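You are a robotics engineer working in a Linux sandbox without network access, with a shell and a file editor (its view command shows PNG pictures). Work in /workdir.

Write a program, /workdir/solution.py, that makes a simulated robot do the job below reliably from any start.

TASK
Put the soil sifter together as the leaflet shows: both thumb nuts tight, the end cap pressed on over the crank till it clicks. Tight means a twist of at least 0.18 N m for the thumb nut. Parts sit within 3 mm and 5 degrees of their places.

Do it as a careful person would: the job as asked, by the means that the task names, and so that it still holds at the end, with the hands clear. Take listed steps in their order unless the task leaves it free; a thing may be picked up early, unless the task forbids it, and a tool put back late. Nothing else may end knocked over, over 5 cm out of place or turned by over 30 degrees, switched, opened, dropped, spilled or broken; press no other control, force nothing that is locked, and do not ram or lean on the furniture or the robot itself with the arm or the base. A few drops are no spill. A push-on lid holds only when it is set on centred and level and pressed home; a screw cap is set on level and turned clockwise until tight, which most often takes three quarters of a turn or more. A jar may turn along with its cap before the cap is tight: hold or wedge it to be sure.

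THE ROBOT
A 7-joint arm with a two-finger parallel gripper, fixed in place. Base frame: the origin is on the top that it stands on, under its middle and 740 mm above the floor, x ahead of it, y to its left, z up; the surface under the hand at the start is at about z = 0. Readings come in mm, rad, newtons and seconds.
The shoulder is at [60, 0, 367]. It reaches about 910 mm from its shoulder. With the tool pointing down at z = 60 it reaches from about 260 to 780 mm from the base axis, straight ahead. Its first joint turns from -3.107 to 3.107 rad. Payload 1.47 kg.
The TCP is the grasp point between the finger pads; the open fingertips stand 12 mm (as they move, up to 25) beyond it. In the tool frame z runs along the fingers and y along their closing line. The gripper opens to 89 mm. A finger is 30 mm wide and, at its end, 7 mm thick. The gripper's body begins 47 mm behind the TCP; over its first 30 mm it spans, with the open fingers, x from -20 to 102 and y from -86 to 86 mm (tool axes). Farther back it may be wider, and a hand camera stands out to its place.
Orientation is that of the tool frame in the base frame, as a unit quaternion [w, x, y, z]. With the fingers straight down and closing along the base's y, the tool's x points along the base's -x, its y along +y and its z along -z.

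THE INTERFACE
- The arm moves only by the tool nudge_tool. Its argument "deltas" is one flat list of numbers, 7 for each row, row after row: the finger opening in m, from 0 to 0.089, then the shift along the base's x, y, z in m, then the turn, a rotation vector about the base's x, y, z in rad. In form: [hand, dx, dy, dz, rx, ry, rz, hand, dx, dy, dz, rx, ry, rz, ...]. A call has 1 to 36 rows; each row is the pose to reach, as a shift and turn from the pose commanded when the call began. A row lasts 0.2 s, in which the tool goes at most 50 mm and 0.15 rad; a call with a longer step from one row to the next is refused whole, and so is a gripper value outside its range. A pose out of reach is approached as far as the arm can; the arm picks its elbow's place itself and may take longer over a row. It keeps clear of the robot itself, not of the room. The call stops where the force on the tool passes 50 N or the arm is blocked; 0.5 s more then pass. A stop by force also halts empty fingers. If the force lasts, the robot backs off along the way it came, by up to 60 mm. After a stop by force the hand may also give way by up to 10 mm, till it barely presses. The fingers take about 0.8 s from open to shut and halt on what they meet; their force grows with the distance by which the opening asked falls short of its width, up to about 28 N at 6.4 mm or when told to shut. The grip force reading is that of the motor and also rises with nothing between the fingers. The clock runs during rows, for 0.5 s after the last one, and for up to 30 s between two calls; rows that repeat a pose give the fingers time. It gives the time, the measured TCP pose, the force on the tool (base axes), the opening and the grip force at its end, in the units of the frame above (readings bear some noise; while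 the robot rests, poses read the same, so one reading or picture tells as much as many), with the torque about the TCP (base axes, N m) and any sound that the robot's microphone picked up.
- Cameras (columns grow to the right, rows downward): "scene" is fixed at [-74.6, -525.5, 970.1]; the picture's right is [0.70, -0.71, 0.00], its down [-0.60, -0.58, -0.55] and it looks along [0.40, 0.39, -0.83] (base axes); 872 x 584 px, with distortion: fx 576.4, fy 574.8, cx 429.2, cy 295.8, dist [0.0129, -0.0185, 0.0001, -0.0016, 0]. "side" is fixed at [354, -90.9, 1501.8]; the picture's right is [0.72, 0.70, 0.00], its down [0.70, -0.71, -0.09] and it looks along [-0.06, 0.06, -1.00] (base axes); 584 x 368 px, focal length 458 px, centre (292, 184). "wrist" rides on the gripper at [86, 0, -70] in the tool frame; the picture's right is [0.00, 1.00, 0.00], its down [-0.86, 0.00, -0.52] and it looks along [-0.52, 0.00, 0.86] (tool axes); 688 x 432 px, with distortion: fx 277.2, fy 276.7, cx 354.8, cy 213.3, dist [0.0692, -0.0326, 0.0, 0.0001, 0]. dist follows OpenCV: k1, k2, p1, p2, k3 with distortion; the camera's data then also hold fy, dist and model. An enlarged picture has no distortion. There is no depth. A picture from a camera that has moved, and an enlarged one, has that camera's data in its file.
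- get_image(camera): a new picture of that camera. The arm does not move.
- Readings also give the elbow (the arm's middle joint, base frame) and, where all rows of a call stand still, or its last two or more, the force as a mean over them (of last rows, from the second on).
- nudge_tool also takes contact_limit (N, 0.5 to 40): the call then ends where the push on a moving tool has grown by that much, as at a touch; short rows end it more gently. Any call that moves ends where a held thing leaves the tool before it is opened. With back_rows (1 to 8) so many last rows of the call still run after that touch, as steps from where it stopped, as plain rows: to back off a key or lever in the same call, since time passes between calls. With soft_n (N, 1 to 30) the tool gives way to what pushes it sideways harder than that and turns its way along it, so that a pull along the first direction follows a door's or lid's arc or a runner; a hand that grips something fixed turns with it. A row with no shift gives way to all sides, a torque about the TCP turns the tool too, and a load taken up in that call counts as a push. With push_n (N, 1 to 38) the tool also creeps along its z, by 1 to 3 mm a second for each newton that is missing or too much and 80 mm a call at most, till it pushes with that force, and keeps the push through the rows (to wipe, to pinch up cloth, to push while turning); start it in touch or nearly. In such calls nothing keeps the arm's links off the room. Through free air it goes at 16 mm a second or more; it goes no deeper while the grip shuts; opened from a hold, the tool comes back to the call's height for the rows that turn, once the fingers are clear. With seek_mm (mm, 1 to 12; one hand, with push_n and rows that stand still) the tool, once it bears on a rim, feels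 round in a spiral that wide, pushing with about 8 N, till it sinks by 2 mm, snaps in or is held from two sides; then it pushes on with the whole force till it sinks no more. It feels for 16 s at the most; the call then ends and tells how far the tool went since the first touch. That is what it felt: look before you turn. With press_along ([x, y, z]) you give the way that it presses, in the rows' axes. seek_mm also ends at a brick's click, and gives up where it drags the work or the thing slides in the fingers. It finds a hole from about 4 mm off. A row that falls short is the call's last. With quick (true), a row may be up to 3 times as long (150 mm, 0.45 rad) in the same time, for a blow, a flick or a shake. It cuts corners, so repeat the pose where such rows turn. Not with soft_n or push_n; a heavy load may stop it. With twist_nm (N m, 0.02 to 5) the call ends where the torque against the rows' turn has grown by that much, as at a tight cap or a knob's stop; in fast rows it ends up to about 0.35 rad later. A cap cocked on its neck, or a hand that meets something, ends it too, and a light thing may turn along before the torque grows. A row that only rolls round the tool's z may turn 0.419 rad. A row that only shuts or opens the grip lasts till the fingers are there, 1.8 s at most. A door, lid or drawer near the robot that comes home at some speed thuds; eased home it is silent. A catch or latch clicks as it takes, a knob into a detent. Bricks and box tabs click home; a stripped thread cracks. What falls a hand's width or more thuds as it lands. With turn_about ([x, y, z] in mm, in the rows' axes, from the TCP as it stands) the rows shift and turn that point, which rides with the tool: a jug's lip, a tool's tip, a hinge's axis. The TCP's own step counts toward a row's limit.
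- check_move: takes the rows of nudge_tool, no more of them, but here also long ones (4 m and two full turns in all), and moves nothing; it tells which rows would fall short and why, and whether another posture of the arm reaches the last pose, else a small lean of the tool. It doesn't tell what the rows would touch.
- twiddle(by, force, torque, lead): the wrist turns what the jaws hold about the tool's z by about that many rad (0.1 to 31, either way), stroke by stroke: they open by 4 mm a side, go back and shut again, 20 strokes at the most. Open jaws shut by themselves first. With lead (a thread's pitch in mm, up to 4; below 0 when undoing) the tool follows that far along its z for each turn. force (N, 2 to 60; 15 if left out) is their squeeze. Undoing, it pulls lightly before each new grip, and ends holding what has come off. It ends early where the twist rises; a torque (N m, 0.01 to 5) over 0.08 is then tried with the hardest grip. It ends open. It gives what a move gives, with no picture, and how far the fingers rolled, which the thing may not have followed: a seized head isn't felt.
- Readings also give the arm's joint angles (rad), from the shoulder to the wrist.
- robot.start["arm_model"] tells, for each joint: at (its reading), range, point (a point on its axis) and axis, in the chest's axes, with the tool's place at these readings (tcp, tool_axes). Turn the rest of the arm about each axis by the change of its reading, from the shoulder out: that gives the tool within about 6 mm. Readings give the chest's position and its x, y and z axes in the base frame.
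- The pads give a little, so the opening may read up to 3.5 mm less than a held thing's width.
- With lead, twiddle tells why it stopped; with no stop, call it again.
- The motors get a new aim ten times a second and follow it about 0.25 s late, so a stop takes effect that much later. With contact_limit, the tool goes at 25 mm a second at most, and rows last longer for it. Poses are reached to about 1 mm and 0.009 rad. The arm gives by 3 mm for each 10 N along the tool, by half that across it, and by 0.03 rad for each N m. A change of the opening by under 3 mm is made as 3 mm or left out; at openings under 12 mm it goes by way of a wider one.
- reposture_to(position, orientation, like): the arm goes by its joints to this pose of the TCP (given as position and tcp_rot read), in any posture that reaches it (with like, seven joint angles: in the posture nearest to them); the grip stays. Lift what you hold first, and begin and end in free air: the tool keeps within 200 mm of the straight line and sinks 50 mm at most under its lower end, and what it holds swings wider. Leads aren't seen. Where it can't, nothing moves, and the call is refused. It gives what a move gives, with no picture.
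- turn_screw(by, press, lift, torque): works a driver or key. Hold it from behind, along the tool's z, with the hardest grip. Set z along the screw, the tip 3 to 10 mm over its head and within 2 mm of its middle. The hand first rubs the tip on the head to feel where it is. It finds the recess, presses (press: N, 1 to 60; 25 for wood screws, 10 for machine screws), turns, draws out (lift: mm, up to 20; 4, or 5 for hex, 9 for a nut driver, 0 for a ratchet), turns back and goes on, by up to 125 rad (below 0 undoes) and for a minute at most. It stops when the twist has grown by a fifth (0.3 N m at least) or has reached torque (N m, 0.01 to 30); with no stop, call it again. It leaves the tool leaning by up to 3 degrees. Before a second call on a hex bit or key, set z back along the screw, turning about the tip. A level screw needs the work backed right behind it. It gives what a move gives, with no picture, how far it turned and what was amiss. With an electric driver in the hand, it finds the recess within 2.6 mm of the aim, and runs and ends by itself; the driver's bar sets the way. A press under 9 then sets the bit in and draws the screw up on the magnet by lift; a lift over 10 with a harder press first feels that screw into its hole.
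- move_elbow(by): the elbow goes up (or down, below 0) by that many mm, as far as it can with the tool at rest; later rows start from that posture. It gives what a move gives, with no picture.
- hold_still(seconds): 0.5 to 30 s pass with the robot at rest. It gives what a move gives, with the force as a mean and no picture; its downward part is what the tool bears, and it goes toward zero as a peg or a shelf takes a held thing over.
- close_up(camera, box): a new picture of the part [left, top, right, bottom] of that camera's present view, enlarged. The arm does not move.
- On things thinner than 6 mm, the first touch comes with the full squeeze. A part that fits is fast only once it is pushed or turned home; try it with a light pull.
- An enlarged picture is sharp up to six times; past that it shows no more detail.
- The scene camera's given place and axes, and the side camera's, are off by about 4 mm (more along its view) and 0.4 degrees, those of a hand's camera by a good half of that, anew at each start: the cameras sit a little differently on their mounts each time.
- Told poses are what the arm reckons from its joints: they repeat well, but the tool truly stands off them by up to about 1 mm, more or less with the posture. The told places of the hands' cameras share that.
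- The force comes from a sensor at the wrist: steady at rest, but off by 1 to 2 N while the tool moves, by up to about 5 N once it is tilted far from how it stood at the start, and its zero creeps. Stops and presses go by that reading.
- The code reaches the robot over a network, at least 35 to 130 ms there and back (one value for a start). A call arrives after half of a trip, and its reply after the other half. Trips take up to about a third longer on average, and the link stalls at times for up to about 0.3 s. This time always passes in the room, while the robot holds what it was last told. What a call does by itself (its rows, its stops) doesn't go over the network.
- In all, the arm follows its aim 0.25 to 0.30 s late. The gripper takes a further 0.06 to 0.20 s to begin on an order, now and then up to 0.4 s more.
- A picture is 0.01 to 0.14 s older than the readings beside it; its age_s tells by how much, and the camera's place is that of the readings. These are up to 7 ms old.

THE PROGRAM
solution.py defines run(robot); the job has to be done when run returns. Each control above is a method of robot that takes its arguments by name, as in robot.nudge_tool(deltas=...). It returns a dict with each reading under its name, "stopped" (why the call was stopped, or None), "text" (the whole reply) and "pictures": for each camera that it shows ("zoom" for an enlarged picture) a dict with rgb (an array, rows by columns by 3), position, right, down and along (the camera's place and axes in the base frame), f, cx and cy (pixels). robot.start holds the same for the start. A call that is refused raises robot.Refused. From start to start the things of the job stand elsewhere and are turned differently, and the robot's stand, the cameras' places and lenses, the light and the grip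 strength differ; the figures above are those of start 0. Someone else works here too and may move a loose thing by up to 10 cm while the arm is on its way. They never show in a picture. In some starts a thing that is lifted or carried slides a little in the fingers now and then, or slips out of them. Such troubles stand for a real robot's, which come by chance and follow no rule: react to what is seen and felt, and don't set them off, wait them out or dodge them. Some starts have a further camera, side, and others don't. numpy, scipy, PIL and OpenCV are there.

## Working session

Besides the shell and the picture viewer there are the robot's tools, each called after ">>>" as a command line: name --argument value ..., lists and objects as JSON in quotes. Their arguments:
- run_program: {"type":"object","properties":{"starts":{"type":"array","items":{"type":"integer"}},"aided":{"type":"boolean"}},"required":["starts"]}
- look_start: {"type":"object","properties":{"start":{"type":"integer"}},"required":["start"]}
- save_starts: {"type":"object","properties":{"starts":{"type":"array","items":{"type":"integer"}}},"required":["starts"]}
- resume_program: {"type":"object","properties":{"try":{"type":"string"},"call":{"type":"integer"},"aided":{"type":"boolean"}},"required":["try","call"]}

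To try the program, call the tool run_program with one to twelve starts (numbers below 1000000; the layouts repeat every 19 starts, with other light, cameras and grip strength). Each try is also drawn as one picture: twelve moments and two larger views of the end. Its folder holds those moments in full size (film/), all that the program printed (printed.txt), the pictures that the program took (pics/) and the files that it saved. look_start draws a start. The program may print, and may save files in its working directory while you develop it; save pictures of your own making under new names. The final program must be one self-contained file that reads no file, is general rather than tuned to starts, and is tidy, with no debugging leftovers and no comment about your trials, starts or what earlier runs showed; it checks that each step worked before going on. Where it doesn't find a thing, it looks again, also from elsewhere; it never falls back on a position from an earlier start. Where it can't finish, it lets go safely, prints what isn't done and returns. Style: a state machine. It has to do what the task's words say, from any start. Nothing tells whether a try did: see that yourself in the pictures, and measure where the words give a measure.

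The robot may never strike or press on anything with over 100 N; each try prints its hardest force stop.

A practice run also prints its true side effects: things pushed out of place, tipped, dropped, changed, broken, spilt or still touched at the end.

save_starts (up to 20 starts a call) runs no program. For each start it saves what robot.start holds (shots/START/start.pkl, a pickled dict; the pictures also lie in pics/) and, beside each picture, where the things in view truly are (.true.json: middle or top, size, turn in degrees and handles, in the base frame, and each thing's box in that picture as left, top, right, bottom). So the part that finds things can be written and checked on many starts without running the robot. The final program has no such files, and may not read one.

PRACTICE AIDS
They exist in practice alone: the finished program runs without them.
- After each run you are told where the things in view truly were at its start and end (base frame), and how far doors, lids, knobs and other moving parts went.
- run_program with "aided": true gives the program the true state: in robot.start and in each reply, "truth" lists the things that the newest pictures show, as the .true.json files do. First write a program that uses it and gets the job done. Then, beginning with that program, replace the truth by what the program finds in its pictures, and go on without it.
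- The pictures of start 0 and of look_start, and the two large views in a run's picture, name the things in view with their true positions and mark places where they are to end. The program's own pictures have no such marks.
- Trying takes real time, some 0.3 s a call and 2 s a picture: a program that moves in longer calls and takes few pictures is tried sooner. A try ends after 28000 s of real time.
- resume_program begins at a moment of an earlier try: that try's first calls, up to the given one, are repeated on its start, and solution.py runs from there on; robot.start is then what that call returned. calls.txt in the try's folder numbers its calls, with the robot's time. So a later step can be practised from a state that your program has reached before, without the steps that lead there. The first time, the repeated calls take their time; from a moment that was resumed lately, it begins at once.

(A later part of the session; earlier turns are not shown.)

```bash
cd /workdir && cat src/e_parts.py src/i_grip.py
```

```text
# ---------------------------------------------------------------- the sifter's parts

STUD = 94.2
BOARD_TOP = 9.0
BLADE = np.array([(15.6, 0.0), (33.4, 3.1), (49.8, 11.9), (62.3, 26.1)])
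AROUND = np.arange(24) * PI / 12


class Site:
    """Where the pads may take a part: its width, the heights of the faces, and the headings of the tool's x."""

    def __init__(self, width, heights, headings=AROUND, x=0.0):
        self.width, self.heights, self.headings, self.x = width, heights, np.asarray(headings), x


class Kind:
    """A part as the leaflet shows it, with its origin at the bottom of its axis.

    mark is the piece that shows its colour, folds its symmetry (0 if round), rests the directions that
    may point up when it lies about, and wobble the lean from which it rights itself when let go. The
    first site is the one to hold it by when it is put in.
    """

    def __init__(self, name, colour, shape, solids, folds, mark=None, rests=(Z,), sites=(), wobble=0.0):
        self.name, self.colour, self.shape, self.solids, self.folds = name, colour, shape, solids, folds
        self.mark, self.rests, self.sites, self.wobble = mark or shape, [unit(up) for up in rests], sites, wobble
        points = np.concatenate([shape.edges[:, 0] + share * (shape.edges[:, 1] - shape.edges[:, 0])
                                 for share in np.linspace(0, 1, 12)])
        self.corners = points[ConvexHull(points).vertices]
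        self.middle = (points.min(0) + points.max(0)) / 2
        self.radius = float(np.linalg.norm(self.corners - self.middle, axis=1).max())
        cells = np.unique(np.round(points / max(5.0, self.radius / 6)), axis=0, return_index=True)[1]
        self.balls = np.c_[points[cells], np.zeros(len(cells))]


def stand_kind():
    post = (block((STUD - 8.2, STUD + 8.6), (-11.5, 11.5), (7.4, 117))
            + lathe([(3.9, 117), (3.9, 135), (2.9, 136), (0, 136)], 20, STUD))
    shape = (block((-110, 110), (-80, 80), (0, 7.4)) + repeated(post, 2)
             + lathe([(79, 7.4), (79, 66.3), (75.5, 66.3), (75.5, 7.4), (70, 7.4)], 64))
    solids = [box((-110, 110), (-80, 80), (0, 8)), tube(75, 79, (0, 68))]
    for x in (-STUD, STUD):
        solids += [box((x - 8.5, x + 8.5), (-12, 12), (0, 118)), tube(0, 4, (118, 136), x)]
    return Kind("stand", "green", shape, solids, 2, block((-110, 110), (-80, 80), (0, 30)))


def drum_kind():
    shape = (lathe([(67.2, 13), (67.2, 0), (72, 0), (72, 10), (79, 10), (79, 13), (75.1, 13), (75.1, 52), (72.5, 52),
                    (72.5, 13), (67.2, 13), (67.2, 12)], 64)
             + repeated(block((-3.75, 3.75), (11, 68), (7, 12.4)), 3)
             + lathe([(0, 7.3), (12.1, 7.3), (12.1, 13), (6, 13), (6, 45.5), (4.5, 47), (0, 47)]))
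    solids = [tube(72, 75.5, (0, 52)), tube(0, 79, (7, 13)), tube(0, 6, (13, 47))]
    return Kind("drum", "steel", shape, solids, 3, lathe([(76.5, 52), (71.5, 52)], 64), sites=[Site(12, (17, 44))])


def mesh_kind():
    shape = (lathe([(64.9, 0), (71, 0), (71, 4.5), (64.9, 4.5), (64.9, 0)], 64)
             + lathe([(12.1, 2), (12.1, 20), (6.3, 20), (6.3, 5)]))
    solids = [tube(0, 71, (0, 4)), tube(0, 12, (0, 20))]
    return Kind("mesh", "blue", shape, solids, 0, sites=[Site(24, (7, 20))])


def paddle_kind():
    blade = sum((slab(a, b, 3, 0, 17.7) for a, b in zip(BLADE, BLADE[1:])), Shape())
    shape = (repeated(blade, 2) + block((-4.55, 4.55), (-4.55, 4.55), (59, 76))
             + lathe([(6.55, 21), (6.55, 14.4), (8, 12.9), (12.5, 12.9), (12.5, 37), (6.55, 37), (6.55, 57.8), (5.3, 59), (0, 59)])
             + lathe([(3.1, 76), (3.1, 85.5), (2.6, 86), (0, 86)], 20))
    solids = [tube(0, 12.5, (13, 37)), tube(0, 6.5, (37, 59)), box((-4.5, 4.5), (-4.5, 4.5), (59, 86))]
    for (a, b), side in itertools.product(zip(np.vstack([(10, 0), BLADE]), BLADE), (0, PI)):
        solids.append(Box((norm(b - a), 3, 17.7), spin(side) @ pose(about_z(heading(b - a)), (*(a + b) / 2, 8.85))))
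    sites = [Site(9, (60.5, 76), AROUND[::6]), Site(13, (39, 58), AROUND + 0.13), Site(25, (20, 37), AROUND + 0.13)]
    mark = repeated(blade, 2) + lathe([(0, 13), (12.5, 13), (12.5, 37), (0, 37)])
    return Kind("paddle", "red", shape, solids, 2, mark, (Z, direction(1.967)), sites)


def bridge_kind():
    bend = circle(6, 16)
    corners = [bend[np.arange(4 * i, 4 * i + 5) % 16] + np.multiply(signs, (104, 8))
               for i, signs in enumerate([(1, 1), (-1, 1), (-1, -1), (1, -1)])]
    shape = prism(np.vstack(corners), 0, 10)
    for x, radius in ((0, 6.95), (STUD, 4.4), (-STUD, 4.4)):
        shape = shape + mouth(circle(radius) + (x, 0), 10, 1)
    return Kind("bridge", "green", shape, [box((-110, 110), (-14, 14), (0, 10))], 2,
                sites=[Site(28, (-2, 10), (0, PI))])


def crank_kind():
    hole = oblong((-4.8, 4.8), (-4.8, 4.8))
    knob = lathe([(0, 14.6), (6.8, 14.6), (10.5, 19.5), (10.5, 43.6), (7, 47.9), (0, 47.9)], 32, 57.2)
    shape = (block((-10.7, 10.7), (-10.7, 10.7), (0, 17)) + mouth(hole, 17, 1) + mouth(hole, 0, -1)
             + block((10.7, 65.8), (-6.6, 6.6), (8.1, 14.5)) + knob)
    solids = [box((-11, 11), (-11, 11), (0, 17)), box((11, 66), (-6.3, 6.3), (7.7, 15.4)), tube(0, 10.5, (15, 48), 57.2)]
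    sites = [Site(22, (2.5, 17), (PI, 0)), Site(21, (20, 44), x=57.2)]
    return Kind("crank", "brown", shape, solids, 1, knob, ((-0.14, 0, 1), Y, -Y, (0.55, 0, -1)), sites, 0.16)


def nut_kind():
    angles = np.radians([30 * rib + offset for rib in range(12) for offset in (-10, -5, 5, 10)])
    rays = np.c_[np.cos(angles), np.sin(angles)]
    ribs = rays * np.tile([13.6, 14.6, 14.6, 13.6], 12)[:, None]
    shape = loft([at_height(outline, z) for outline, z in [
        (4.3 * rays, 3), (4.3 * rays, 0.6), (4.8 * rays, 0), (8 * rays, 0), (8 * rays, 4), (ribs, 4), (ribs, 16),
        (4.15 * rays, 16), (4.15 * rays, 13)]])
    solids = [tube(0, 14.5, (4, 16)), tube(0, 8, (0, 4))]
    rests = (Z, (0.5, 0, 1), (1, 0, 0.9), X, (0.5, 0, -1), -Z)
    return Kind("thumb nut", "black", shape, solids, 12, None, rests, [Site(29, (3, 16))], 0.36)


def cap_kind():
    shape = lathe([(3.9, 8), (3.9, 0.9), (5, 0), (10, 0), (10, 13), (7, 16), (0, 16)])
    rests = (Z, (0.6, 0, 1), X, (0.6, 0, -1), -Z)
    return Kind("end cap", "yellow", shape, [tube(0, 10, (0, 16))], 0, None, rests, [Site(20, (3, 13))], 0.36)


def board_kind(fitted):
    """A parts board; one of the two is fitted with a peg, a block and two bars for the bridge."""
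    solids = [box((-160, 160), (-150, 150), (0, BOARD_TOP))]
    if fitted:
        solids += [tube(0, 6, (0, 38), 86, 66), box((70, 100), (-106, -84), (0, 18))]
        solids += [box((-146, -96), (y - 6, y + 6), (0, 21)) for y in (-60, 60)]
    return Kind("board", "wood", block((-160, 160), (-150, 150), (0, BOARD_TOP)), solids, 4)


def leaflet_kind():
    """The leaflet on its easel, with the origin at the middle of its foot and x pointing behind it."""
    lean = pose(about_y(0.52))
    face = block((0, 2), (-210, 210), (2, 304)).moved(lean)
    solids = [box((-2, 120), (-214, 214), (-20, 310)).moved(lean), box((0, 200), (-214, 214), (0, 10))]
    return Kind("leaflet", "white", face, solids, 1)


BOARDS, LEAFLET = (board_kind(False), board_kind(True)), leaflet_kind()
STAND, DRUM, MESH, PADDLE = stand_kind(), drum_kind(), mesh_kind(), paddle_kind()
BRIDGE, NUT, CRANK, CAP = bridge_kind(), nut_kind(), crank_kind(), cap_kind()


# ---------------------------------------------------------------- planning the holds

BACK = 60.0
LIFT = 70.0
LET_GO = 14.0
STEEPEST = 1.1


class Grasp:
    """A hold on a part: the tool's pose in the part's frame, the part's width there, and the opening to come with."""

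    def __init__(self, tool, width, opening, direct):
        self.tool, self.width, self.opening, self.direct = tool, width, opening, direct

    def load(self, kind):
        return carry(inverse(self.tool), kind.balls)


def padded_hand(opening):
    return np.vstack([finger_balls(opening), palm_balls(opening) + (0, 0, 0, 4)])


def cheapest_first(entries, surcharge):
    """Yields items by their cost plus a surcharge, which is only worked out where it may matter."""
    found = []
    for cost, item in sorted(entries, key=lambda entry: entry[0]):
        while found and found[0][0] < cost + 0.6:
            yield found.pop(0)[1]
        cost += surcharge(item)
        if cost < math.inf:
            found = sorted(found + [(cost, item)], key=lambda entry: entry[0])
    yield from (item for _, item in found)


class Holds:
    """Plans how to take a part, where to set it down for a new hold, and how to hold it at its seat."""

    def __init__(self, bench, part):
        self.bench, self.part, self.kind = bench, part, part.kind
        self.ground, self.things = bench.ground(), bench.things(part) + PEDESTAL + COLUMN
        self.planner = Planner([TABLE] + bench.things(part))
        self.efforts = {}

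    def seating(self, grasp):
        """The easiest of the part's like turns at its seat for a hold: its cost, and the turn."""
        part, options = self.part, [(math.inf, np.eye(4))]
        folds = self.kind.folds or 24
        for turned in (spin(2 * PI * i / folds) for i in range(folds)):
            tool = self.bench.stand @ part.seat @ turned @ grasp.tool
            key = tuple(np.round(tool[:3, :2].ravel(), 2)) + tuple(np.round(tool[:3, 3]))
            if key not in self.efforts:
                sweep = [tool @ spin(angle) for angle in ((0, 0.3, 0.6, 0.9) if self.kind is NUT else (0,))]
                room = clearance(carry(np.array(sweep), padded_hand(grasp.width + LET_GO)), self.things).min()
                above = shift(z=part.hover + 35 - part.seat[2, 3]) @ tool
                self.efforts[key] = self.planner.effort(above, sweep) + max(0.0, 6 - room) / 4 if room > 0.5 else math.inf
            options.append((self.efforts[key], turned))
        return min(options, key=lambda option: option[0])

    def access(self, tools, width):
        """For holds on the part as it lies: what the nearness of other things costs, and the openings to come with."""
        tools = self.part.place @ tools
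        own = [solid.moved(self.part.place) for solid in self.kind.solids]
        cost, opening = np.full(len(tools), np.inf), np.zeros(len(tools))
        floor = clearance(carry(tools, padded_hand(width)), self.ground, 5.0)
        live = np.nonzero(floor > 0.9)[0]
        if len(live):
            live = live[clearance(carry(tools[live], padded_hand(width + 3)), own + self.things, 5.0) > 0.7]
        for toll, spare in ((0, 26), (0.4, 16), (1.2, 9)) if len(live) else ():
            way = tools[live, None] @ np.array([shift(z=-back) for back in (0, 15, 35, BACK)])
            balls = carry(way, padded_hand(width + spare))
            room = np.minimum(clearance(balls, self.things + own, 8.0), clearance(balls, self.ground, 8.0) + 3).min(1)
            price = np.where((room > 1.4) & (clearance(balls[:, 0], self.ground, 5.0) > 0.9), toll + (8 - room) / 5, np.inf)
            better = price < cost[live]
            cost[live[better]], opening[live[better]] = price[better], width + spare
        return cost + np.maximum(0, 2 - floor) / 2, opening

    def way_up(self, tool):
        """How far the part has to be drawn sideways before it can be lifted past what overhangs it; None if it can't be."""
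        balls = carry(self.part.place, self.kind.balls)
        overhangs = PEDESTAL + COLUMN + self.bench.walls()
        lifts = np.array([shift(z=z) for z in np.linspace(6, LIFT, 8)])
        slides = [np.zeros(3)] + [length * direction(angle) for length in (12, 24, 36, 50) for angle in AROUND[::2]]
        for slide in slides:
            if clearance(carry(shift(*slide) @ lifts, balls), overhangs, 10.0).min() > 5:
                if not slide.any() or clearance(carry(shift(*slide) @ tool, padded_hand(30)), self.things) > 3:
                    return slide
        return None

    def reach(self, grasp):
        """How awkward a hold is for the arm; those that went wrong before count as worse."""
        tool = self.part.place @ grasp.tool
        again = sum(gap(tool, other)[0] < 15 and gap(tool, other)[1] < 0.5 for other in self.part.failed)
        return self.planner.effort(tool @ shift(z=-BACK), [tool, shift(z=LIFT) @ tool]) + 3 * again

    def direct(self):
        """Yields the holds along the part's axis in which it can go straight to its seat."""
        site, entries = self.kind.sites[0], []
        for side in site.headings if tilt(self.part.place) < 0.8 else ():
            rises = np.array([0, 2, 3.6])
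            tools = np.array([pose(about_z(side) @ DOWN, (0, 0, site.heights[0] + rise + fingertip(site.width))) for rise in rises])
            cost, opening = self.access(tools, site.width)
            best = (cost + rises / 2).argmin()
            if cost[best] < math.inf:
                blind = 2.5 * (self.kind is CRANK and side == 0)
                entries.append((cost[best] + blind, Grasp(tools[best], site.width, opening[best], True)))
        return cheapest_first(entries, lambda grasp: self.reach(grasp) + self.seating(grasp)[0])

    def landing(self, tools, width):
        """For holds of one attitude: the cost of setting the part down, and which of its directions then points up."""
        kind, tool_up = self.kind, -tools[0, :3, 2]
        hand = carry(tools, np.vstack([padded_hand(width), padded_hand(width + LET_GO)]))
        goals = [(kind.rests[0], 0, kind.wobble), (tool_up, 14, 0)]
        if norm(tool_up[:2]) > 0.1:
            goals.append((unit(tool_up * (1, 1, 0)), 6, kind.wobble / 2))
        costs, ups = [], []
        for goal, toll, wobble in goals:
            apart = angle_between(goal, tool_up)
            for left in {0, min(apart, wobble / 2), min(apart, wobble)}:
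                up = turn(left * unit(np.cross(goal, tool_up))) @ goal
                drop = np.maximum(0, (kind.corners @ up).min() - (hand[..., :3] @ up - hand[..., 3]).min(-1))
                costs.append(toll + 3 * left + 1.5 * (apart - left) ** 2 + drop / 3 + 20 * (drop > 8) + 20 * (apart - left > STEEPEST))
                ups.append(up)
        return np.min(costs, 0), np.array(ups)[np.argmin(costs, 0)]

    def pads(self, site, rot):
        """For an attitude of the hand: tool poses whose pads cover a site, and how many mm of it they cover."""
        place, middle = self.part.place, np.array([site.x, 0, np.mean(site.heights)])
        rise = place[2, :3] @ rot
        sunk = (finger_balls(site.width + 9)[:, :3] - fingertip(site.width) * Z) @ rise
        height = apply(place, middle)[2] - apply(place, self.kind.corners)[:, 2].min() + sunk.min() - 1.8
        spots = np.array([(x, 0, min(14, (height + x * rise[0]) / -rise[2]) - less) for x in range(-12, 13, 3) for less in (0, 2, 4.5, 9)])
        on_pad = (np.arange(*site.heights) + 0.5 - middle[2])[:, None] * rot[2] - spots[:, None]
        cover = ((np.abs(on_pad[..., 0]) < 14) & (on_pad[..., 2] < -1) & (on_pad[..., 2] > -33)).sum(1)
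        return np.array([pose(rot, middle + rot @ (spot - fingertip(site.width) * Z)) for spot in spots[cover >= 5]]), cover[cover >= 5]

    def slanted(self):
        """Yields holds from any side in which the part can be set down in a better way or place."""
        entries = []
        for site in self.kind.sites:
            for side, slant in itertools.product(site.headings, np.arange(-18, 18) * PI / 18):
                rot = about_z(side) @ about_y(slant) @ DOWN
                rise = self.part.place[2, :3] @ rot
                lean = math.acos(np.clip(-rise[2], -1, 1))
                tools, cover = self.pads(site, rot) if lean < STEEPEST and abs(rise[1]) < 0.42 else ((), ())
                if len(tools) and len(postures(self.part.place @ tools[0])):
                    cost = self.landing(tools, site.width)[0] + np.maximum(0, 14 - cover) / 3 + 1.5 * lean ** 2 + 3 * abs(rise[1])
                    entries.append((cost.min(), (tools, cost, site.width)))
        chosen = []
        for least, (tools, cost, width) in sorted(entries, key=lambda entry: entry[0]):
            if len(chosen) > 60 and least > sorted(price for price, _ in chosen)[30]:
                break
            price, opening = self.access(tools, width)
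            best = (cost + price).argmin()
            if price[best] < math.inf:
                chosen.append((cost[best] + price[best], Grasp(tools[best], width, opening[best], False)))
        return cheapest_first(chosen, self.reach)

    def grasps(self):
        """Yields holds, with the slide that must come before the lift."""
        for plans in (self.direct, self.slanted):
            for grasp in itertools.islice(plans(), 3):
                slide = self.way_up(self.part.place @ grasp.tool)
                if slide is not None:
                    yield grasp, slide

    def touchdown(self, grasp, spot, side):
        """The tool pose at which the part or the fingers meet a board at a spot, with the tool's y at a heading."""
        place = pose(swing(self.landing(grasp.tool[None], grasp.width)[1][0], Z)) @ shift(*-self.kind.middle)
        place = spin(side - heading((place @ grasp.tool)[:3, 1])) @ place
        low = min(apply(place, self.kind.corners)[:, 2].min(), apply(place @ grasp.tool, finger_balls(grasp.width)[:, :3])[:, 2].min())
        return shift(spot[0], spot[1], BOARD_TOP - low) @ place @ grasp.tool

    def touchdowns(self, grasp, tool):
        """Yields free spots on the boards and headings for the hand there, the handiest from a tool pose first."""
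        edge = self.kind.radius + 25
        grid = [(x, y, BOARD_TOP) for x in range(-120, 121, 30) for y in range(-120, 121, 30) if abs(x) < 160 - edge and abs(y) < 150 - edge]
        spots = np.concatenate([apply(place, grid) for _, place in self.bench.boards])
        free = clearance(np.c_[spots + 10 * Z, np.full(len(spots), self.kind.radius)][:, None], self.things)
        cost = np.abs(range_from(spots, SHOULDER) - 430) / 120 + range_from(spots, tool[:3, 3]) / 500 + np.maximum(0, 60 - free) / 12
        lying = self.landing(grasp.tool[None], grasp.width)[1][0, 2] < 0.8
        entries = [(cost[i] + abs(wrap(side - heading(tool[:3, 1]))) / 4 + 4 * lying * abs(math.sin(side - heading(spots[i] - SHOULDER))),
                    (spots[i], side)) for i in np.argsort(cost)[:14] if free[i] > 8 for side in AROUND[::2]]

        def effort(entry):
            down = self.touchdown(grasp, *entry)
            if clearance(carry(down, padded_hand(grasp.width + LET_GO)), self.things) < 10:
                return math.inf
            return self.planner.effort(shift(z=LIFT) @ down, [down, down @ shift(z=-BACK)])

        return cheapest_first(entries, effort)
```

```bash
cd /workdir && cat src/h_bench.py src/f_eye.py dev/spy.py
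```

```text
# ---------------------------------------------------------------- what is known of the table

ROBOT_SCREEN = (block((-142, 142), (-134, 218), (0, 100)) + lathe([(0, 100), (70, 100), (70, 300), (0, 300)], 12, 60)).bare()
KEEP_OUT = [box((206, 600), (-3000, 3000), (0, 2000)), box((-2000, 600), (-1000, -630), (0, 2000)), tube(0, 135, (0, 600), 108, 555)]
LOW_AIR = box((-3000, 3000), (-3000, 3000), (0, 25))
GOOD_FIT = 0.58
BEARING = 123.0


class Part:
    """One part of the sifter, with its seat and some heights of its origin in the stand's frame.

    It is aimed at its mate from the height hover, led over to its own seat at the height threaded,
    and stops by itself at the height rest. play is the step in which it feels for its way in. It is
    let go bias mm toward the knob, against the lean that the crank's weight gives the shaft.
    """

    def __init__(self, kind, seat, hover, mate=None, threaded=None, rest=None, play=1.0, bias=0.0):
        self.kind, self.seat, self.hover, self.mate = kind, seat, hover, mate
        self.threaded, self.rest, self.play, self.bias = threaded, rest or seat[2, 3], play, bias
        self.place = self.sits = self.near = None
        self.doubt, self.done, self.setbacks, self.failed = 0.0, False, 0, []

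    def somewhere(self, near, doubt):
        """Notes that the part lies loose within some distance of a point."""
        self.place, self.sits, self.done, self.near, self.doubt = None, None, False, near, doubt


def parts_list():
    """The leaflet's steps. The stand's x runs along the bridge, and its y points to the crank's knob."""
    drum = Part(DRUM, shift(0, 0, 58) @ spin(PI), 152, bias=0.8)
    paddle = Part(PADDLE, shift(0, 0, 78), 152, drum)
    return [drum, Part(MESH, shift(0, 0, 71), 152, drum), paddle, Part(BRIDGE, shift(0, 0, 118), 182, paddle, 143, play=0.8),
            Part(NUT, shift(STUD, 0, 128), 158, rest=135), Part(NUT, shift(-STUD, 0, 128), 158, rest=135),
            Part(CRANK, shift(0, 0, 137) @ spin(PI / 2), 180, paddle, 141, play=0.5, bias=-1.3),
            Part(CAP, shift(0, 0, 155), 184, paddle, 159.5, 156.3)]


class Bench:
    """Where the fixtures, the stand and the parts are thought to be."""

    def __init__(self):
        self.stand = self.leaflet = None
        self.boards, self.parts = [], parts_list()

    def part(self, kind):
        return next(part for part in self.parts if part.kind is kind)

    def whereabouts(self, part):
        return part.near if part.sits is None else apply(self.stand @ part.sits, part.kind.middle)

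    def placed(self, but=None):
        """The stand and the parts that were seen from near, as kinds and poses."""
        parts = [(part.kind, part.place if part.sits is None else self.stand @ part.sits) for part in self.parts if part is not but]
        return [(STAND, self.stand)] + [entry for entry in parts if entry[1] is not None]

    def ground(self):
        return [TABLE] + [kind.solids[0].moved(place) for kind, place in self.boards]

    def walls(self):
        """The leaflet, and the room behind it and far to its sides, which the arm keeps out of."""
        return [solid.moved(self.leaflet) for solid in LEAFLET.solids + KEEP_OUT]

    def things(self, but=None):
        solids = self.walls() + [solid.moved(place) for kind, place in self.boards for solid in kind.solids[1:]]
        solids += [solid.moved(place) for kind, place in self.placed(but) for solid in kind.solids]
        for part in self.parts:
            if part is not but and part.place is None and part.sits is None and part.near is not None:
                solids.append(tube(0, part.kind.radius + 10, (0, 25 + part.kind.corners[:, 2].max()), *part.near[:2]))
        return solids

    def planner(self, opening, but=None, load=None):
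        return Planner([TABLE, LOW_AIR] + self.things(but), opening, load)

    def screens(self, point, but=None):
        """The surfaces near a point that may hide something there."""
        near = [kind.shape.moved(place).bare() for kind, place in self.placed(but) if norm((place[:3, 3] - point)[:2]) < 120 + kind.radius]
        return sum(near, ROBOT_SCREEN)

    def within(self, points):
        """Which points lie in the working area."""
        local = apply(inverse(self.leaflet), points)
        return (local[..., 0] < 200) & (local[..., 0] > -480) & (np.abs(local[..., 1]) < 625)


def range_from(points, point):
    return np.linalg.norm((points - point)[..., :2], axis=-1)


class Scout:
    """Finds the fixtures and the parts with the hand camera."""

    def __init__(self, arm, eye, bench):
        self.arm, self.eye, self.bench = arm, eye, bench
        self.cast = None

    def sweep(self, planner):
        """Wide pictures from high up, all round the robot's front."""
        views, side = [], math.copysign(PI / 2, self.arm.q[6])
        for outward in np.linspace(-1.5, 1.5, 6):
            station = self.eye.station(SHOULDER * (1, 1, 0) + 360 * direction(outward), 510, outward - side, 0, 0.35)
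            if self.arm.travel(planner, station):
                views.append(self.eye.shoot())
        if len(views) < 3:
            raise Setback("could not look round")
        return views

    def look(self, point, radius, count, but=None, earlier=()):
        """Pictures of a ball of the room from several directions."""
        views, planner = list(earlier), self.bench.planner(self.arm.opening)
        for _ in range(count):
            views.append(self.eye.visit(planner, point, radius, views, self.bench.things(but)))
        return views

    def find_stand(self, views, middle, half):
        found = guesses(STAND, views, self.cast, middle, half, ROBOT_SCREEN, lambda points: range_from(points, middle) < half, (0,))
        place, score = locate(STAND, views, [place for _, place in found[:6]], ROBOT_SCREEN)
        if score < 0.5:
            raise Setback("the stand is not to be seen")
        return pose(about_z(heading(place[:3, 0])), place[:3, 3] * (1, 1, 0))

    def find_fixtures(self, views):
        """Finds the boards on either side of the stand, and the leaflet behind them."""
        bench, boards = self.bench, []
        middle, screen = bench.stand[:3, 3], ROBOT_SCREEN + STAND.shape.moved(bench.stand)

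        def beside(points):
            apart = [range_from(points, board[:3, 3]) > 450 for board in boards]
            return np.all([range_from(points, middle) > 200, range_from(points, middle) < 440] + apart, 0)

        for _ in BOARDS:
            boards.append(guesses(BOARDS[0], views, self.cast, middle, 620, ROBOT_SCREEN, beside, (0,))[0][1])
        boards.sort(key=lambda board: -heading(board[:3, 3] - SHOULDER))
        ahead = heading(boards[0][:3, 3] - boards[1][:3, 3]) - PI / 2
        boards = [board @ spin(PI / 2 * round(wrap(ahead - heading(board[:3, 0])) / (PI / 2))) for board in boards]
        bench.boards = [(kind, fit(kind.shape, board, views, (20, 10, 5, 3), (30, 30, 0.3, 0.002, 0.002, 0.3), screen)[0])
                        for kind, board in zip(BOARDS, boards)]
        between = pose(about_z(ahead), np.mean([place[:3, 3] for _, place in bench.boards], 0))
        tries = [between @ shift(x, y) @ spin(angle) for x in (175, 205) for y in (-25, 0, 25) for angle in (-0.03, 0.03)]
        fits = [fit(LEAFLET.shape, place, views, (24, 12, 6, 3), (40, 40, 0.3, 0.003, 0.003, 0.1), screen, 200) for place in tries]
        bench.leaflet, score = max(fits, key=lambda result: result[1])
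        if score < 0.4:
            raise Setback("the leaflet is not to be seen")

    def survey(self):
        """Finds the stand and the fixtures, calibrates the camera on the stand, and notes where the parts seem to lie."""
        bench = self.bench
        views = self.sweep(Planner([box((-3000, 3000), (-3000, 3000), (0, 300))]) if bench.leaflet is None else bench.planner(FULL_OPENING))
        self.cast = colour_cast(views)
        bench.stand = self.find_stand(views, 300 * X, 700)
        self.find_fixtures(views)
        for part in bench.parts:
            part.somewhere(self.spot(part, views, bench.stand[:3, 3], 700, []), 15)
        close = self.look(apply(bench.stand, STAND.middle), STAND.radius + 20, 3)
        bench.stand, self.eye.mount = calibrate(STAND.shape, self.find_stand(close, bench.stand[:3, 3], 260), close + views, self.eye.mount)
        self.find_fixtures(views)

    def allowed(self, part, middle, radius, shunned):
        """A test for the points at which a part may be: not where its twin is, nor where it was sought in vain."""
        twins = [self.bench.whereabouts(other) for other in self.bench.parts if other.kind is part.kind and other is not part]
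        barred = shunned + [point for point in twins if point is not None]
        return lambda points: np.all([self.bench.within(points), range_from(points, middle) < radius]
                                     + [range_from(points, point) > 22 for point in barred], 0)

    def candidates(self, part, views, middle, radius, shunned):
        """First guesses at a part's pose within a radius of a point, the best first."""
        bench, kind = self.bench, part.kind
        screen, grounds = ROBOT_SCREEN + LEAFLET.shape.moved(bench.leaflet).bare(), (0, BOARD_TOP, 21)
        if radius < 300 and range_from(middle, bench.stand[:3, 3]) < 110 + radius and part.setbacks and kind is not BRIDGE:
            grounds += (58, 75, 128)
        else:
            screen += STAND.shape.moved(bench.stand).bare()
        grounds = grounds if radius < 300 else (15 if kind is BRIDGE else 5,)
        allowed = self.allowed(part, middle, radius, shunned)
        return guesses(kind, views, self.cast, middle, radius + kind.radius / 2 + 35, screen, allowed, grounds)

    def spot(self, part, views, middle, radius, shunned):
        """The likeliest point for a part in some pictures, or None."""
        contrast, place = self.candidates(part, views, middle, radius, shunned)[0]
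        return apply(place, part.kind.middle) if contrast > 0.1 else None

    def inspect(self, part, point):
        """Looks at a point from near, and notes the part's pose if it is there."""
        kind = part.kind
        part.somewhere(point, 15)
        radius = kind.radius + (35 if kind is CRANK else 22)
        views = self.look(point, radius, 2, part)
        for last in (False, True):
            found = self.candidates(part, views, point, kind.radius / 2 + 25, [])
            if found[0][0] < 0.1:
                break
            tries = [place for contrast, place in found if contrast > found[0][0] / 2]
            place, score = locate(kind, views, tries, self.bench.screens(point, part))
            if score > (GOOD_FIT if last else GOOD_FIT + 0.07):
                part.place, part.near = place, apply(place, kind.middle)
                return True
            if not last:
                views = self.look(apply(found[0][1], kind.middle), radius, 1, part, views)
        part.somewhere(None, 0)
        return False

    def search(self, part):
        """Looks for a loose part: where it is thought to be, round about there, and then all over the table."""
        near, shunned = part.near, []
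        if near is not None and part.doubt < 30 and self.inspect(part, near):
            return
        for wide in (True,) if near is None else (False, True):
            middle, radius = (self.bench.stand[:3, 3], 700) if wide else (near, 170)
            views = self.sweep(self.bench.planner(self.arm.opening)) if wide else self.look(near, 150, 2, part)
            for _ in range(3 if wide else 2):
                point = self.spot(part, views, middle, radius, shunned)
                if point is None:
                    break
                if self.inspect(part, point):
                    return
                shunned.append(point)
        part.somewhere(apply(self.bench.stand, STAND.middle) if near is None else None, 150)
        raise Setback(f"the {part.kind.name} is not to be seen")

    def track_stand(self, views):
        """Fits the stand anew; false if it is not near where it was."""
        bench = self.bench
        level = pose(about_z(heading(bench.stand[:3, 0])), bench.stand[:3, 3] * (1, 1, 0))
        others = sum((kind.shape.moved(place).bare() for kind, place in bench.placed()[1:]), ROBOT_SCREEN)
        fits = [fit(STAND.shape, level, views, reaches, (10, 10, 1, 0.002, 0.002, 0.1), others)
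                for reaches in ((2.5, 1.5), (6, 3, 1.5), (20, 10, 5, 3, 1.5))]
        place, score = max(fits, key=lambda result: result[1] - min(0.08, 0.02 * gap(result[0], level)[0]))
        if score > 0.5:
            bench.stand = place
        return score > 0.5

    def review_stand(self):
        """Looks at the stand from two sides; if it was moved, finds it again and keeps to the same end of it."""
        bench = self.bench
        views = self.look(apply(bench.stand, STAND.middle), STAND.radius + 70, 2)
        if not self.track_stand(views):
            place = self.find_stand(views, bench.stand[:3, 3], 300)
            bench.stand = place if place[:3, 0] @ bench.stand[:3, 0] > 0 else place @ spin(PI)
            self.track_stand(views)

    def track_sitting(self, part, views, free=0.3):
        """Fits a part that was put in anew; gives the share of its edges that agree. The shaft may lean under the crank."""
        bench, tries = self.bench, [(0.0, part.sits)]
        if part.kind is NUT:
            tries += [(0.0, part.sits @ spin(angle)) for angle in (-PI / 18, PI / 18)]
        elif part.kind in (PADDLE, CRANK, CAP) and bench.part(CRANK).sits is not None:
            tries += [(abs(lean) / 4, shift(z=BEARING) @ pose(turn(-lean * X)) @ shift(z=-BEARING) @ part.sits)
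                      for lean in (-0.035, 0.035, 0.07, 0.11)]
        screens = bench.screens(bench.whereabouts(part), part)
        fits = [(toll, *fit(part.kind.shape, bench.stand @ sits, views, (4, 2, 1.2), (2, 2, free, 0.02, 0.02, 0.1), screens))
                for toll, sits in tries]
        _, place, score = max(fits, key=lambda result: result[2] - result[0])
        if score > 0.4:
            part.sits = inverse(bench.stand) @ place
        return score


# ---------------------------------------------------------------- the hand camera

DOWN = np.diag([1.0, -1.0, -1.0])
CAMERA_ON_TOOL = (86.0, 0.0, -69.5)
GLANCES = ((-0.7, 0.0), (-0.45, 0.0), (-0.7, -0.35), (0.0, 0.4), (0.55, 0.8), (0.75, 1.0))


class Eye:
    """Aims the hand camera and takes enlarged pictures with it."""

    def __init__(self, robot, arm):
        self.robot, self.arm = robot, arm
        self.lens = robot.start["pictures"]["wrist"]
        self.on_tool = self.mount = pose(arm.tool[:3, :3].T @ camera_pose(self.lens)[:3, :3], CAMERA_ON_TOOL)

    def shoot(self, point=None, radius=0.0):
        """A picture of a ball of the room, or of the whole view."""
        self.arm.rest()
        size = np.array(self.lens["rgb"].shape[1::-1], float)
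        middle, half = size / 2, size / 2
        if point is not None:
            local = apply(inverse(self.arm.tool @ self.on_tool), point)
            flat, (k1, k2) = local[:2] / local[2], self.lens["dist"][:2]
            half = size / 2 * np.clip(2 * radius * self.lens["f"] * (1 + flat @ flat) / local[2] / size[1], 1 / 6, 1)
            pixel = self.lens["f"] * flat * (1 + k1 * (flat @ flat) + k2 * (flat @ flat) ** 2) + (self.lens["cx"], self.lens["cy"])
            middle = np.clip(pixel, half, size - half)
        picture = self.robot.close_up(camera="wrist", box=np.r_[middle - half, middle + half].tolist())["pictures"]["zoom"]
        tool = camera_pose(picture) @ inverse(self.on_tool)
        self.arm.agree(tool)
        return View(picture, tool, self.mount, self.arm.opening)

    def station(self, point, distance, side, slant, pitch):
        """The tool pose whose camera, on the given side of the hand, sees a point at a slant from the vertical."""
        rot = about_z(side) @ about_y(-pitch) @ DOWN
        sight = math.sin(slant) * direction(side) - math.cos(slant) * Z
        return pose(rot, point - distance * sight - rot @ self.on_tool[:3, 3])

    def vantages(self, planner, point, distance, earlier, screens):
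        """Yields tool poses with a free sight of a point, from other directions than the earlier views."""
        outward, ranked = heading(point - SHOULDER), []
        for side, (slant, pitch), stretch in itertools.product(outward + AROUND[::2] + 0.2, GLANCES, (1, 1.35)):
            tool = self.station(point, distance * stretch, side, slant, pitch)
            camera = (tool @ self.on_tool)[:3, 3]
            apart = min([angle_between(camera - point, view.camera[:3, 3] - point) for view in earlier], default=PI)
            way, twist = gap(tool, self.arm.tool)
            cost = way / 400 + twist / 2 + abs(pitch) + 3 * (stretch - 1) + 8 * max(0.0, 0.85 - apart)
            ranked.append((cost + max(0.0, abs(wrap(side - outward)) - 1.8), tool, camera))
        found = []
        for cost, tool, camera in sorted(ranked, key=lambda entry: entry[0]):
            while found and found[0][0] < cost + 0.6:
                yield found.pop(0)[1]
            if planner.hand_gap(tool) > 22:
                sight = np.c_[np.linspace(point, camera, 24)[2:], np.zeros(22)]
                effort = planner.effort(tool) + max(0.0, 12 - float(clearance(sight, screens + PEDESTAL + COLUMN))) / 3
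                if effort < math.inf:
                    found = sorted(found + [(cost + effort, tool)], key=lambda entry: entry[0])
        yield from (tool for _, tool in found)

    def visit(self, planner, point, radius, earlier=(), screens=()):
        """Goes to look at a ball of the room from a new direction."""
        for tool in itertools.islice(self.vantages(planner, point, 165 + radius, earlier, list(screens)), 4):
            if self.arm.travel(planner, tool):
                return self.shoot(point, radius)
        raise Setback("found no place to look from")


# ======== development only
def _install():
    import pickle, time, traceback, sys
    np.set_printoptions(precision=2, suppress=True, linewidth=200)
    G = globals(); T0 = time.time()
    NAMES = {'sifter stand': STAND, 'sifter drum': DRUM, 'blue mesh': MESH, 'red paddle': PADDLE, 'green bridge': BRIDGE, 'crank': CRANK, 'thumb nut': NUT, 'yellow end cap': CAP}
    MIDS = {STAND: (0, 0, 68), DRUM: (0, 0, 26), MESH: (0, 0, 10), PADDLE: (0, 0, 43), BRIDGE: (0, 0, 5), CRANK: (28, 0, 24), NUT: (0, 0, 8), CAP: (0, 0, 8)}
    S = dict(t=0, truth=[], n=0, depth=0, pics=0, job=None, calls=0)
    out = open('log.txt', 'w')
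    def say(*a):
        print(f"[{S['t']:6.1f} #{S['calls']}]", *a, file=out, flush=True)
    G['say'] = say
    class Spy:
        def __init__(s, r): s.r = r; s.start = r.start; s.Refused = r.Refused
        def __getattr__(s, k):
            def f(**a):
                if S['t'] > SIM_CAP or time.time() - T0 > REAL_CAP: raise RuntimeError('dev cap')
                try: r = getattr(s.r, k)(**a)
                except s.Refused as e:
                    say('   REFUSED', k, str(e)[:200]); raise
                S['t'] = r.get('t', S['t']); S['calls'] += 1
                if k == 'close_up': S['truth'] = r.get('truth', []); S['pics'] += 1
                if k == 'nudge_tool' and (r['stopped'] or r.get('heard') or S.get('verbose')):
                    say('     nudge', np.array(a['deltas'][-6:-3]) * 1000, np.array(a['deltas'][-3:]), 'pos', r['position'], 'F', r['ft_force'], 'Tz', r['wrist_torque'][2], 'open', r['opening'], (r['stopped'] or '')[:40 if 'limit' not in (r['stopped'] or '') else 99], r.get('heard', ''))
                elif r.get('stopped') or r.get('heard'): say('     ', k, r['position'], r['stopped'], r.get('heard', ''))
                if k == 'nudge_tool' and 'out of reach' in r['text']: say('     SHORT', r['text'][:200])
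                return r
            return f
    def kind_of(shape):
        return next((k for k in MIDS if k.shape is shape), None)
    def versus(kind, P):
        c = apply(P, MIDS[kind]); ts = [t for t in S['truth'] if NAMES.get(t['name']) is kind]
        txt = f"at {c.round(1)} yaw {math.degrees(heading(P[:3,0])):.1f} tilt {math.degrees(tilt(P)):.1f}"
        if ts:
            t = min(ts, key=lambda t: norm(c - t['centre'])); txt += f" | err {(c - t['centre']).round(1)} true yaw {t['yaw']} tilt {t['tilt']}"
        return txt
    def draw(tag, views, shapes, others=None):
        for v in views:
            im = v.rgb[:, :, ::-1].copy()
            for sh in shapes:
                for u, w in v.project(v.outline(sh, others or Shape(), 500)[0]): cv2.circle(im, (int(u * 16), int(w * 16)), 12, (255, 0, 255), -1, cv2.LINE_AA, 4)
            S['n'] += 1; cv2.putText(im, f"{S['n']} {tag}", (4, 16), 0, 0.55, (0, 255, 255), 1, cv2.LINE_AA)
            cv2.imwrite(f"v{S['n']:03d}.jpg", im, [1, 85])
        return S['n']
    def wrap_fn(owner, name, after):
        f = G[name] if owner is None else getattr(owner, name)
        def g(*a, **k):
            t0 = time.process_time(); S['depth'] += 1
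            try: r = f(*a, **k)
            finally: S['depth'] -= 1
            after(r, time.process_time() - t0, *a, **k); return r
        G.__setitem__(name, g) if owner is None else setattr(owner, name, g)
    def a_locate(r, dt, kind, views, tries, others=None):
        n = draw(f'{kind.name} {r[1]:.2f}', views if len(views) < 4 else [], [kind.shape.moved(r[0])], others)
        say(f'  locate {kind.name} v{n} score {r[1]:.2f} {dt:.1f}s', versus(kind, r[0]))
    def a_fit(r, dt, shape, place, views, *a, **k):
        S['last'] = r; S.setdefault('fits', []).append(r)
        kind = kind_of(shape)
        if S['depth'] == 0 and kind is not None:
            n = draw(f'{kind.name} {r[1]:.2f}', views, [shape.moved(r[0])], a[2] if len(a) > 2 else None)
            say(f'  fit {kind.name} v{n} score {r[1]:.2f} moved {(r[0][:3,3]-place[:3,3]).round(1)}', versus(kind, r[0]))
    wrap_fn(None, 'fit', a_fit); wrap_fn(None, 'locate', a_locate)
    wrap_fn(None, 'guesses', lambda r, dt, kind, views, cast, middle, half, *a: say(f'  guess {kind.name} half {half:.0f} contrast {r[0][0]:.2f} at {apply(r[0][1], kind.middle).round(0)} {dt:.1f}s'))
    f0 = Job.regard_load
    def regard(self, *a):
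        before = self.grasp.tool.copy(); S['depth'] += 1; S['fits'] = []; view = None
        try:
            view = f0(self, *a); return view
        finally:
            S['depth'] -= 1; P = self.held(); d = inverse(self.grasp.tool) @ before
            if S['fits']:
                sc = max(r[1] for r in S['fits']); n = 0
                if view is not None:
                    hand = view.hand; view.hand = finger_shape(self.arm.opening).moved(view.tool); n = draw(f'held {sc:.2f}', [view], [self.part.kind.shape.moved(P)]); view.hand = hand
                say(f"  held v{n} score {S['fits'][0][1]:.2f}/{sc:.2f} slid {apply(d, (0,0,16)).round(1) - (0,0,16)} {np.degrees(turn_vector(d[:3,:3])).round(1)}", versus(self.part.kind, P))
    Job.regard_load = regard
    f5 = Scout.track_sitting
    def sitting(self, part, views, free=0.3):
        S['depth'] += 1; before = part.sits
        try: sc = f5(self, part, views, free)
        finally: S['depth'] -= 1
        P = self.bench.stand @ part.sits; n = draw(f'{part.kind.name} {sc:.2f}', views, [part.kind.shape.moved(P)], self.bench.screens(P[:3, 3], part))
        say(f'  fit {part.kind.name} v{n} score {sc:.2f} moved {(part.sits[:3,3]-before[:3,3]).round(1)}', versus(part.kind, P)); return sc
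    Scout.track_sitting = sitting
    f6 = Scout.track_stand
    def tstand(self, views):
        S['depth'] += 1; before = self.bench.stand; S['fits'] = []
        try: ok = f6(self, views)
        finally: S['depth'] -= 1
        P = self.bench.stand; n = draw('stand', views[-1:], [STAND.shape.moved(P)])
        say(f"  fit stand v{n} score {'/'.join(f'{r[1]:.2f}' for r in S['fits'])} n{len(views)} moved {(P[:3,3]-before[:3,3]).round(1)}", versus(STAND, P)); return ok
    Scout.track_stand = tstand
    f7 = Job.regrip
    def regrip(self, tool, sidestep):
        f = self.arm.force; r = f7(self, tool, sidestep)
        say('    regrip', 'F end', f, 'side', sidestep[:2], 'pos', self.arm.tool[:3, 3], 'F shut', self.arm.force); return r
    Job.regrip = regrip
    f1 = Job.final_twist
    def twist(self, zero):
        S['verbose'] = True; say('  final twist, zero', zero); r = f1(self, zero); S['verbose'] = False; say('  ->', r); return r
    Job.final_twist = twist
    if SKIP_NUTS:
        def quick_nut(self):
            self.part.seat = shift(z=7) @ self.part.seat; return self.release
        Job.tighten = quick_nut
    f2 = Job.feel_down
    def feel(self, aim, beyond):
        try: return f2(self, aim, beyond)
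        finally: say('  felt down: off', (self.held()[:3, 3] - aim[:3, 3]).round(1))
    Job.feel_down = feel
    f3 = Holds.grasps
    def grasps(self):
        t0 = time.process_time()
        for g, slide in f3(self):
            T = self.part.place @ g.tool
            say(f'  grasp direct {g.direct} w {g.width} open {g.opening} lean {math.degrees(angle_between(T[:3,2],-Z)):.0f} cam {T[:3,0].round(2)} at {T[:3,3].round(0)} slide {slide} {time.process_time()-t0:.1f}s')
            yield g, slide
    Holds.grasps = grasps
    f4 = Arm.travel
    def travel(self, planner, goal, visits=()):
        t0 = time.process_time(); r = f4(self, planner, goal, visits)
        if not r or time.process_time() - t0 > 3: say(f'  travel {r} to {goal[:3,3].round(0)} {time.process_time()-t0:.1f}s')
        return r
    Arm.travel = travel
    for name in 'survey take_stock find pick set_down insert tighten press release check recover give_up finish straighten review'.split():
        if hasattr(Job, name):
            def mk(f, name):
                def g(self):
                    say(name.upper(), self.part.kind.name if self.part else '', 'q', self.arm.q.round(1), f'real {time.time()-T0:.0f}'); S['job'] = self; S['verbose'] = name in ('press',)
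                    try: r = f(self)
                    except (ValueError, IndexError):
                        traceback.print_exc(file=out); print('EXC', traceback.format_exc()[-300:]); raise
                    except Setback as e:
                        say('SETBACK', e); print(f"{S['t']:.0f} setback:", e); raise
                    if name in ('straighten', 'check') and self.part.kind in (CAP, CRANK):
                        if name == 'check': self.eye.shoot(apply(self.bench.stand, STAND.middle + 40 * Z), STAND.radius)
                        say('  TRUTH', ' '.join(f"{t['name'].split()[-1]} {[int(c) for c in t['centre']]} y{t['yaw']:.0f} t{t['tilt']}" for t in S['truth'] if NAMES.get(t['name']) in (STAND, DRUM, PADDLE, CRANK, CAP)), 'drum', self.bench.parts[0].sits[:2, 3].round(1))
                    if name == 'check': say('  sits', (self.part.sits[:3, 3] - self.part.seat[:3, 3]).round(1), f'tilt {math.degrees(tilt(self.part.sits)):.1f}')
                    return r
                return g
            setattr(Job, name, mk(getattr(Job, name), name))
    run0 = run
    def run1(robot):
        try: run0(Spy(robot))
        except Exception:
            traceback.print_exc(file=out); out.flush(); print(traceback.format_exc()[-600:])
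    G['run'] = run1
_install()
```

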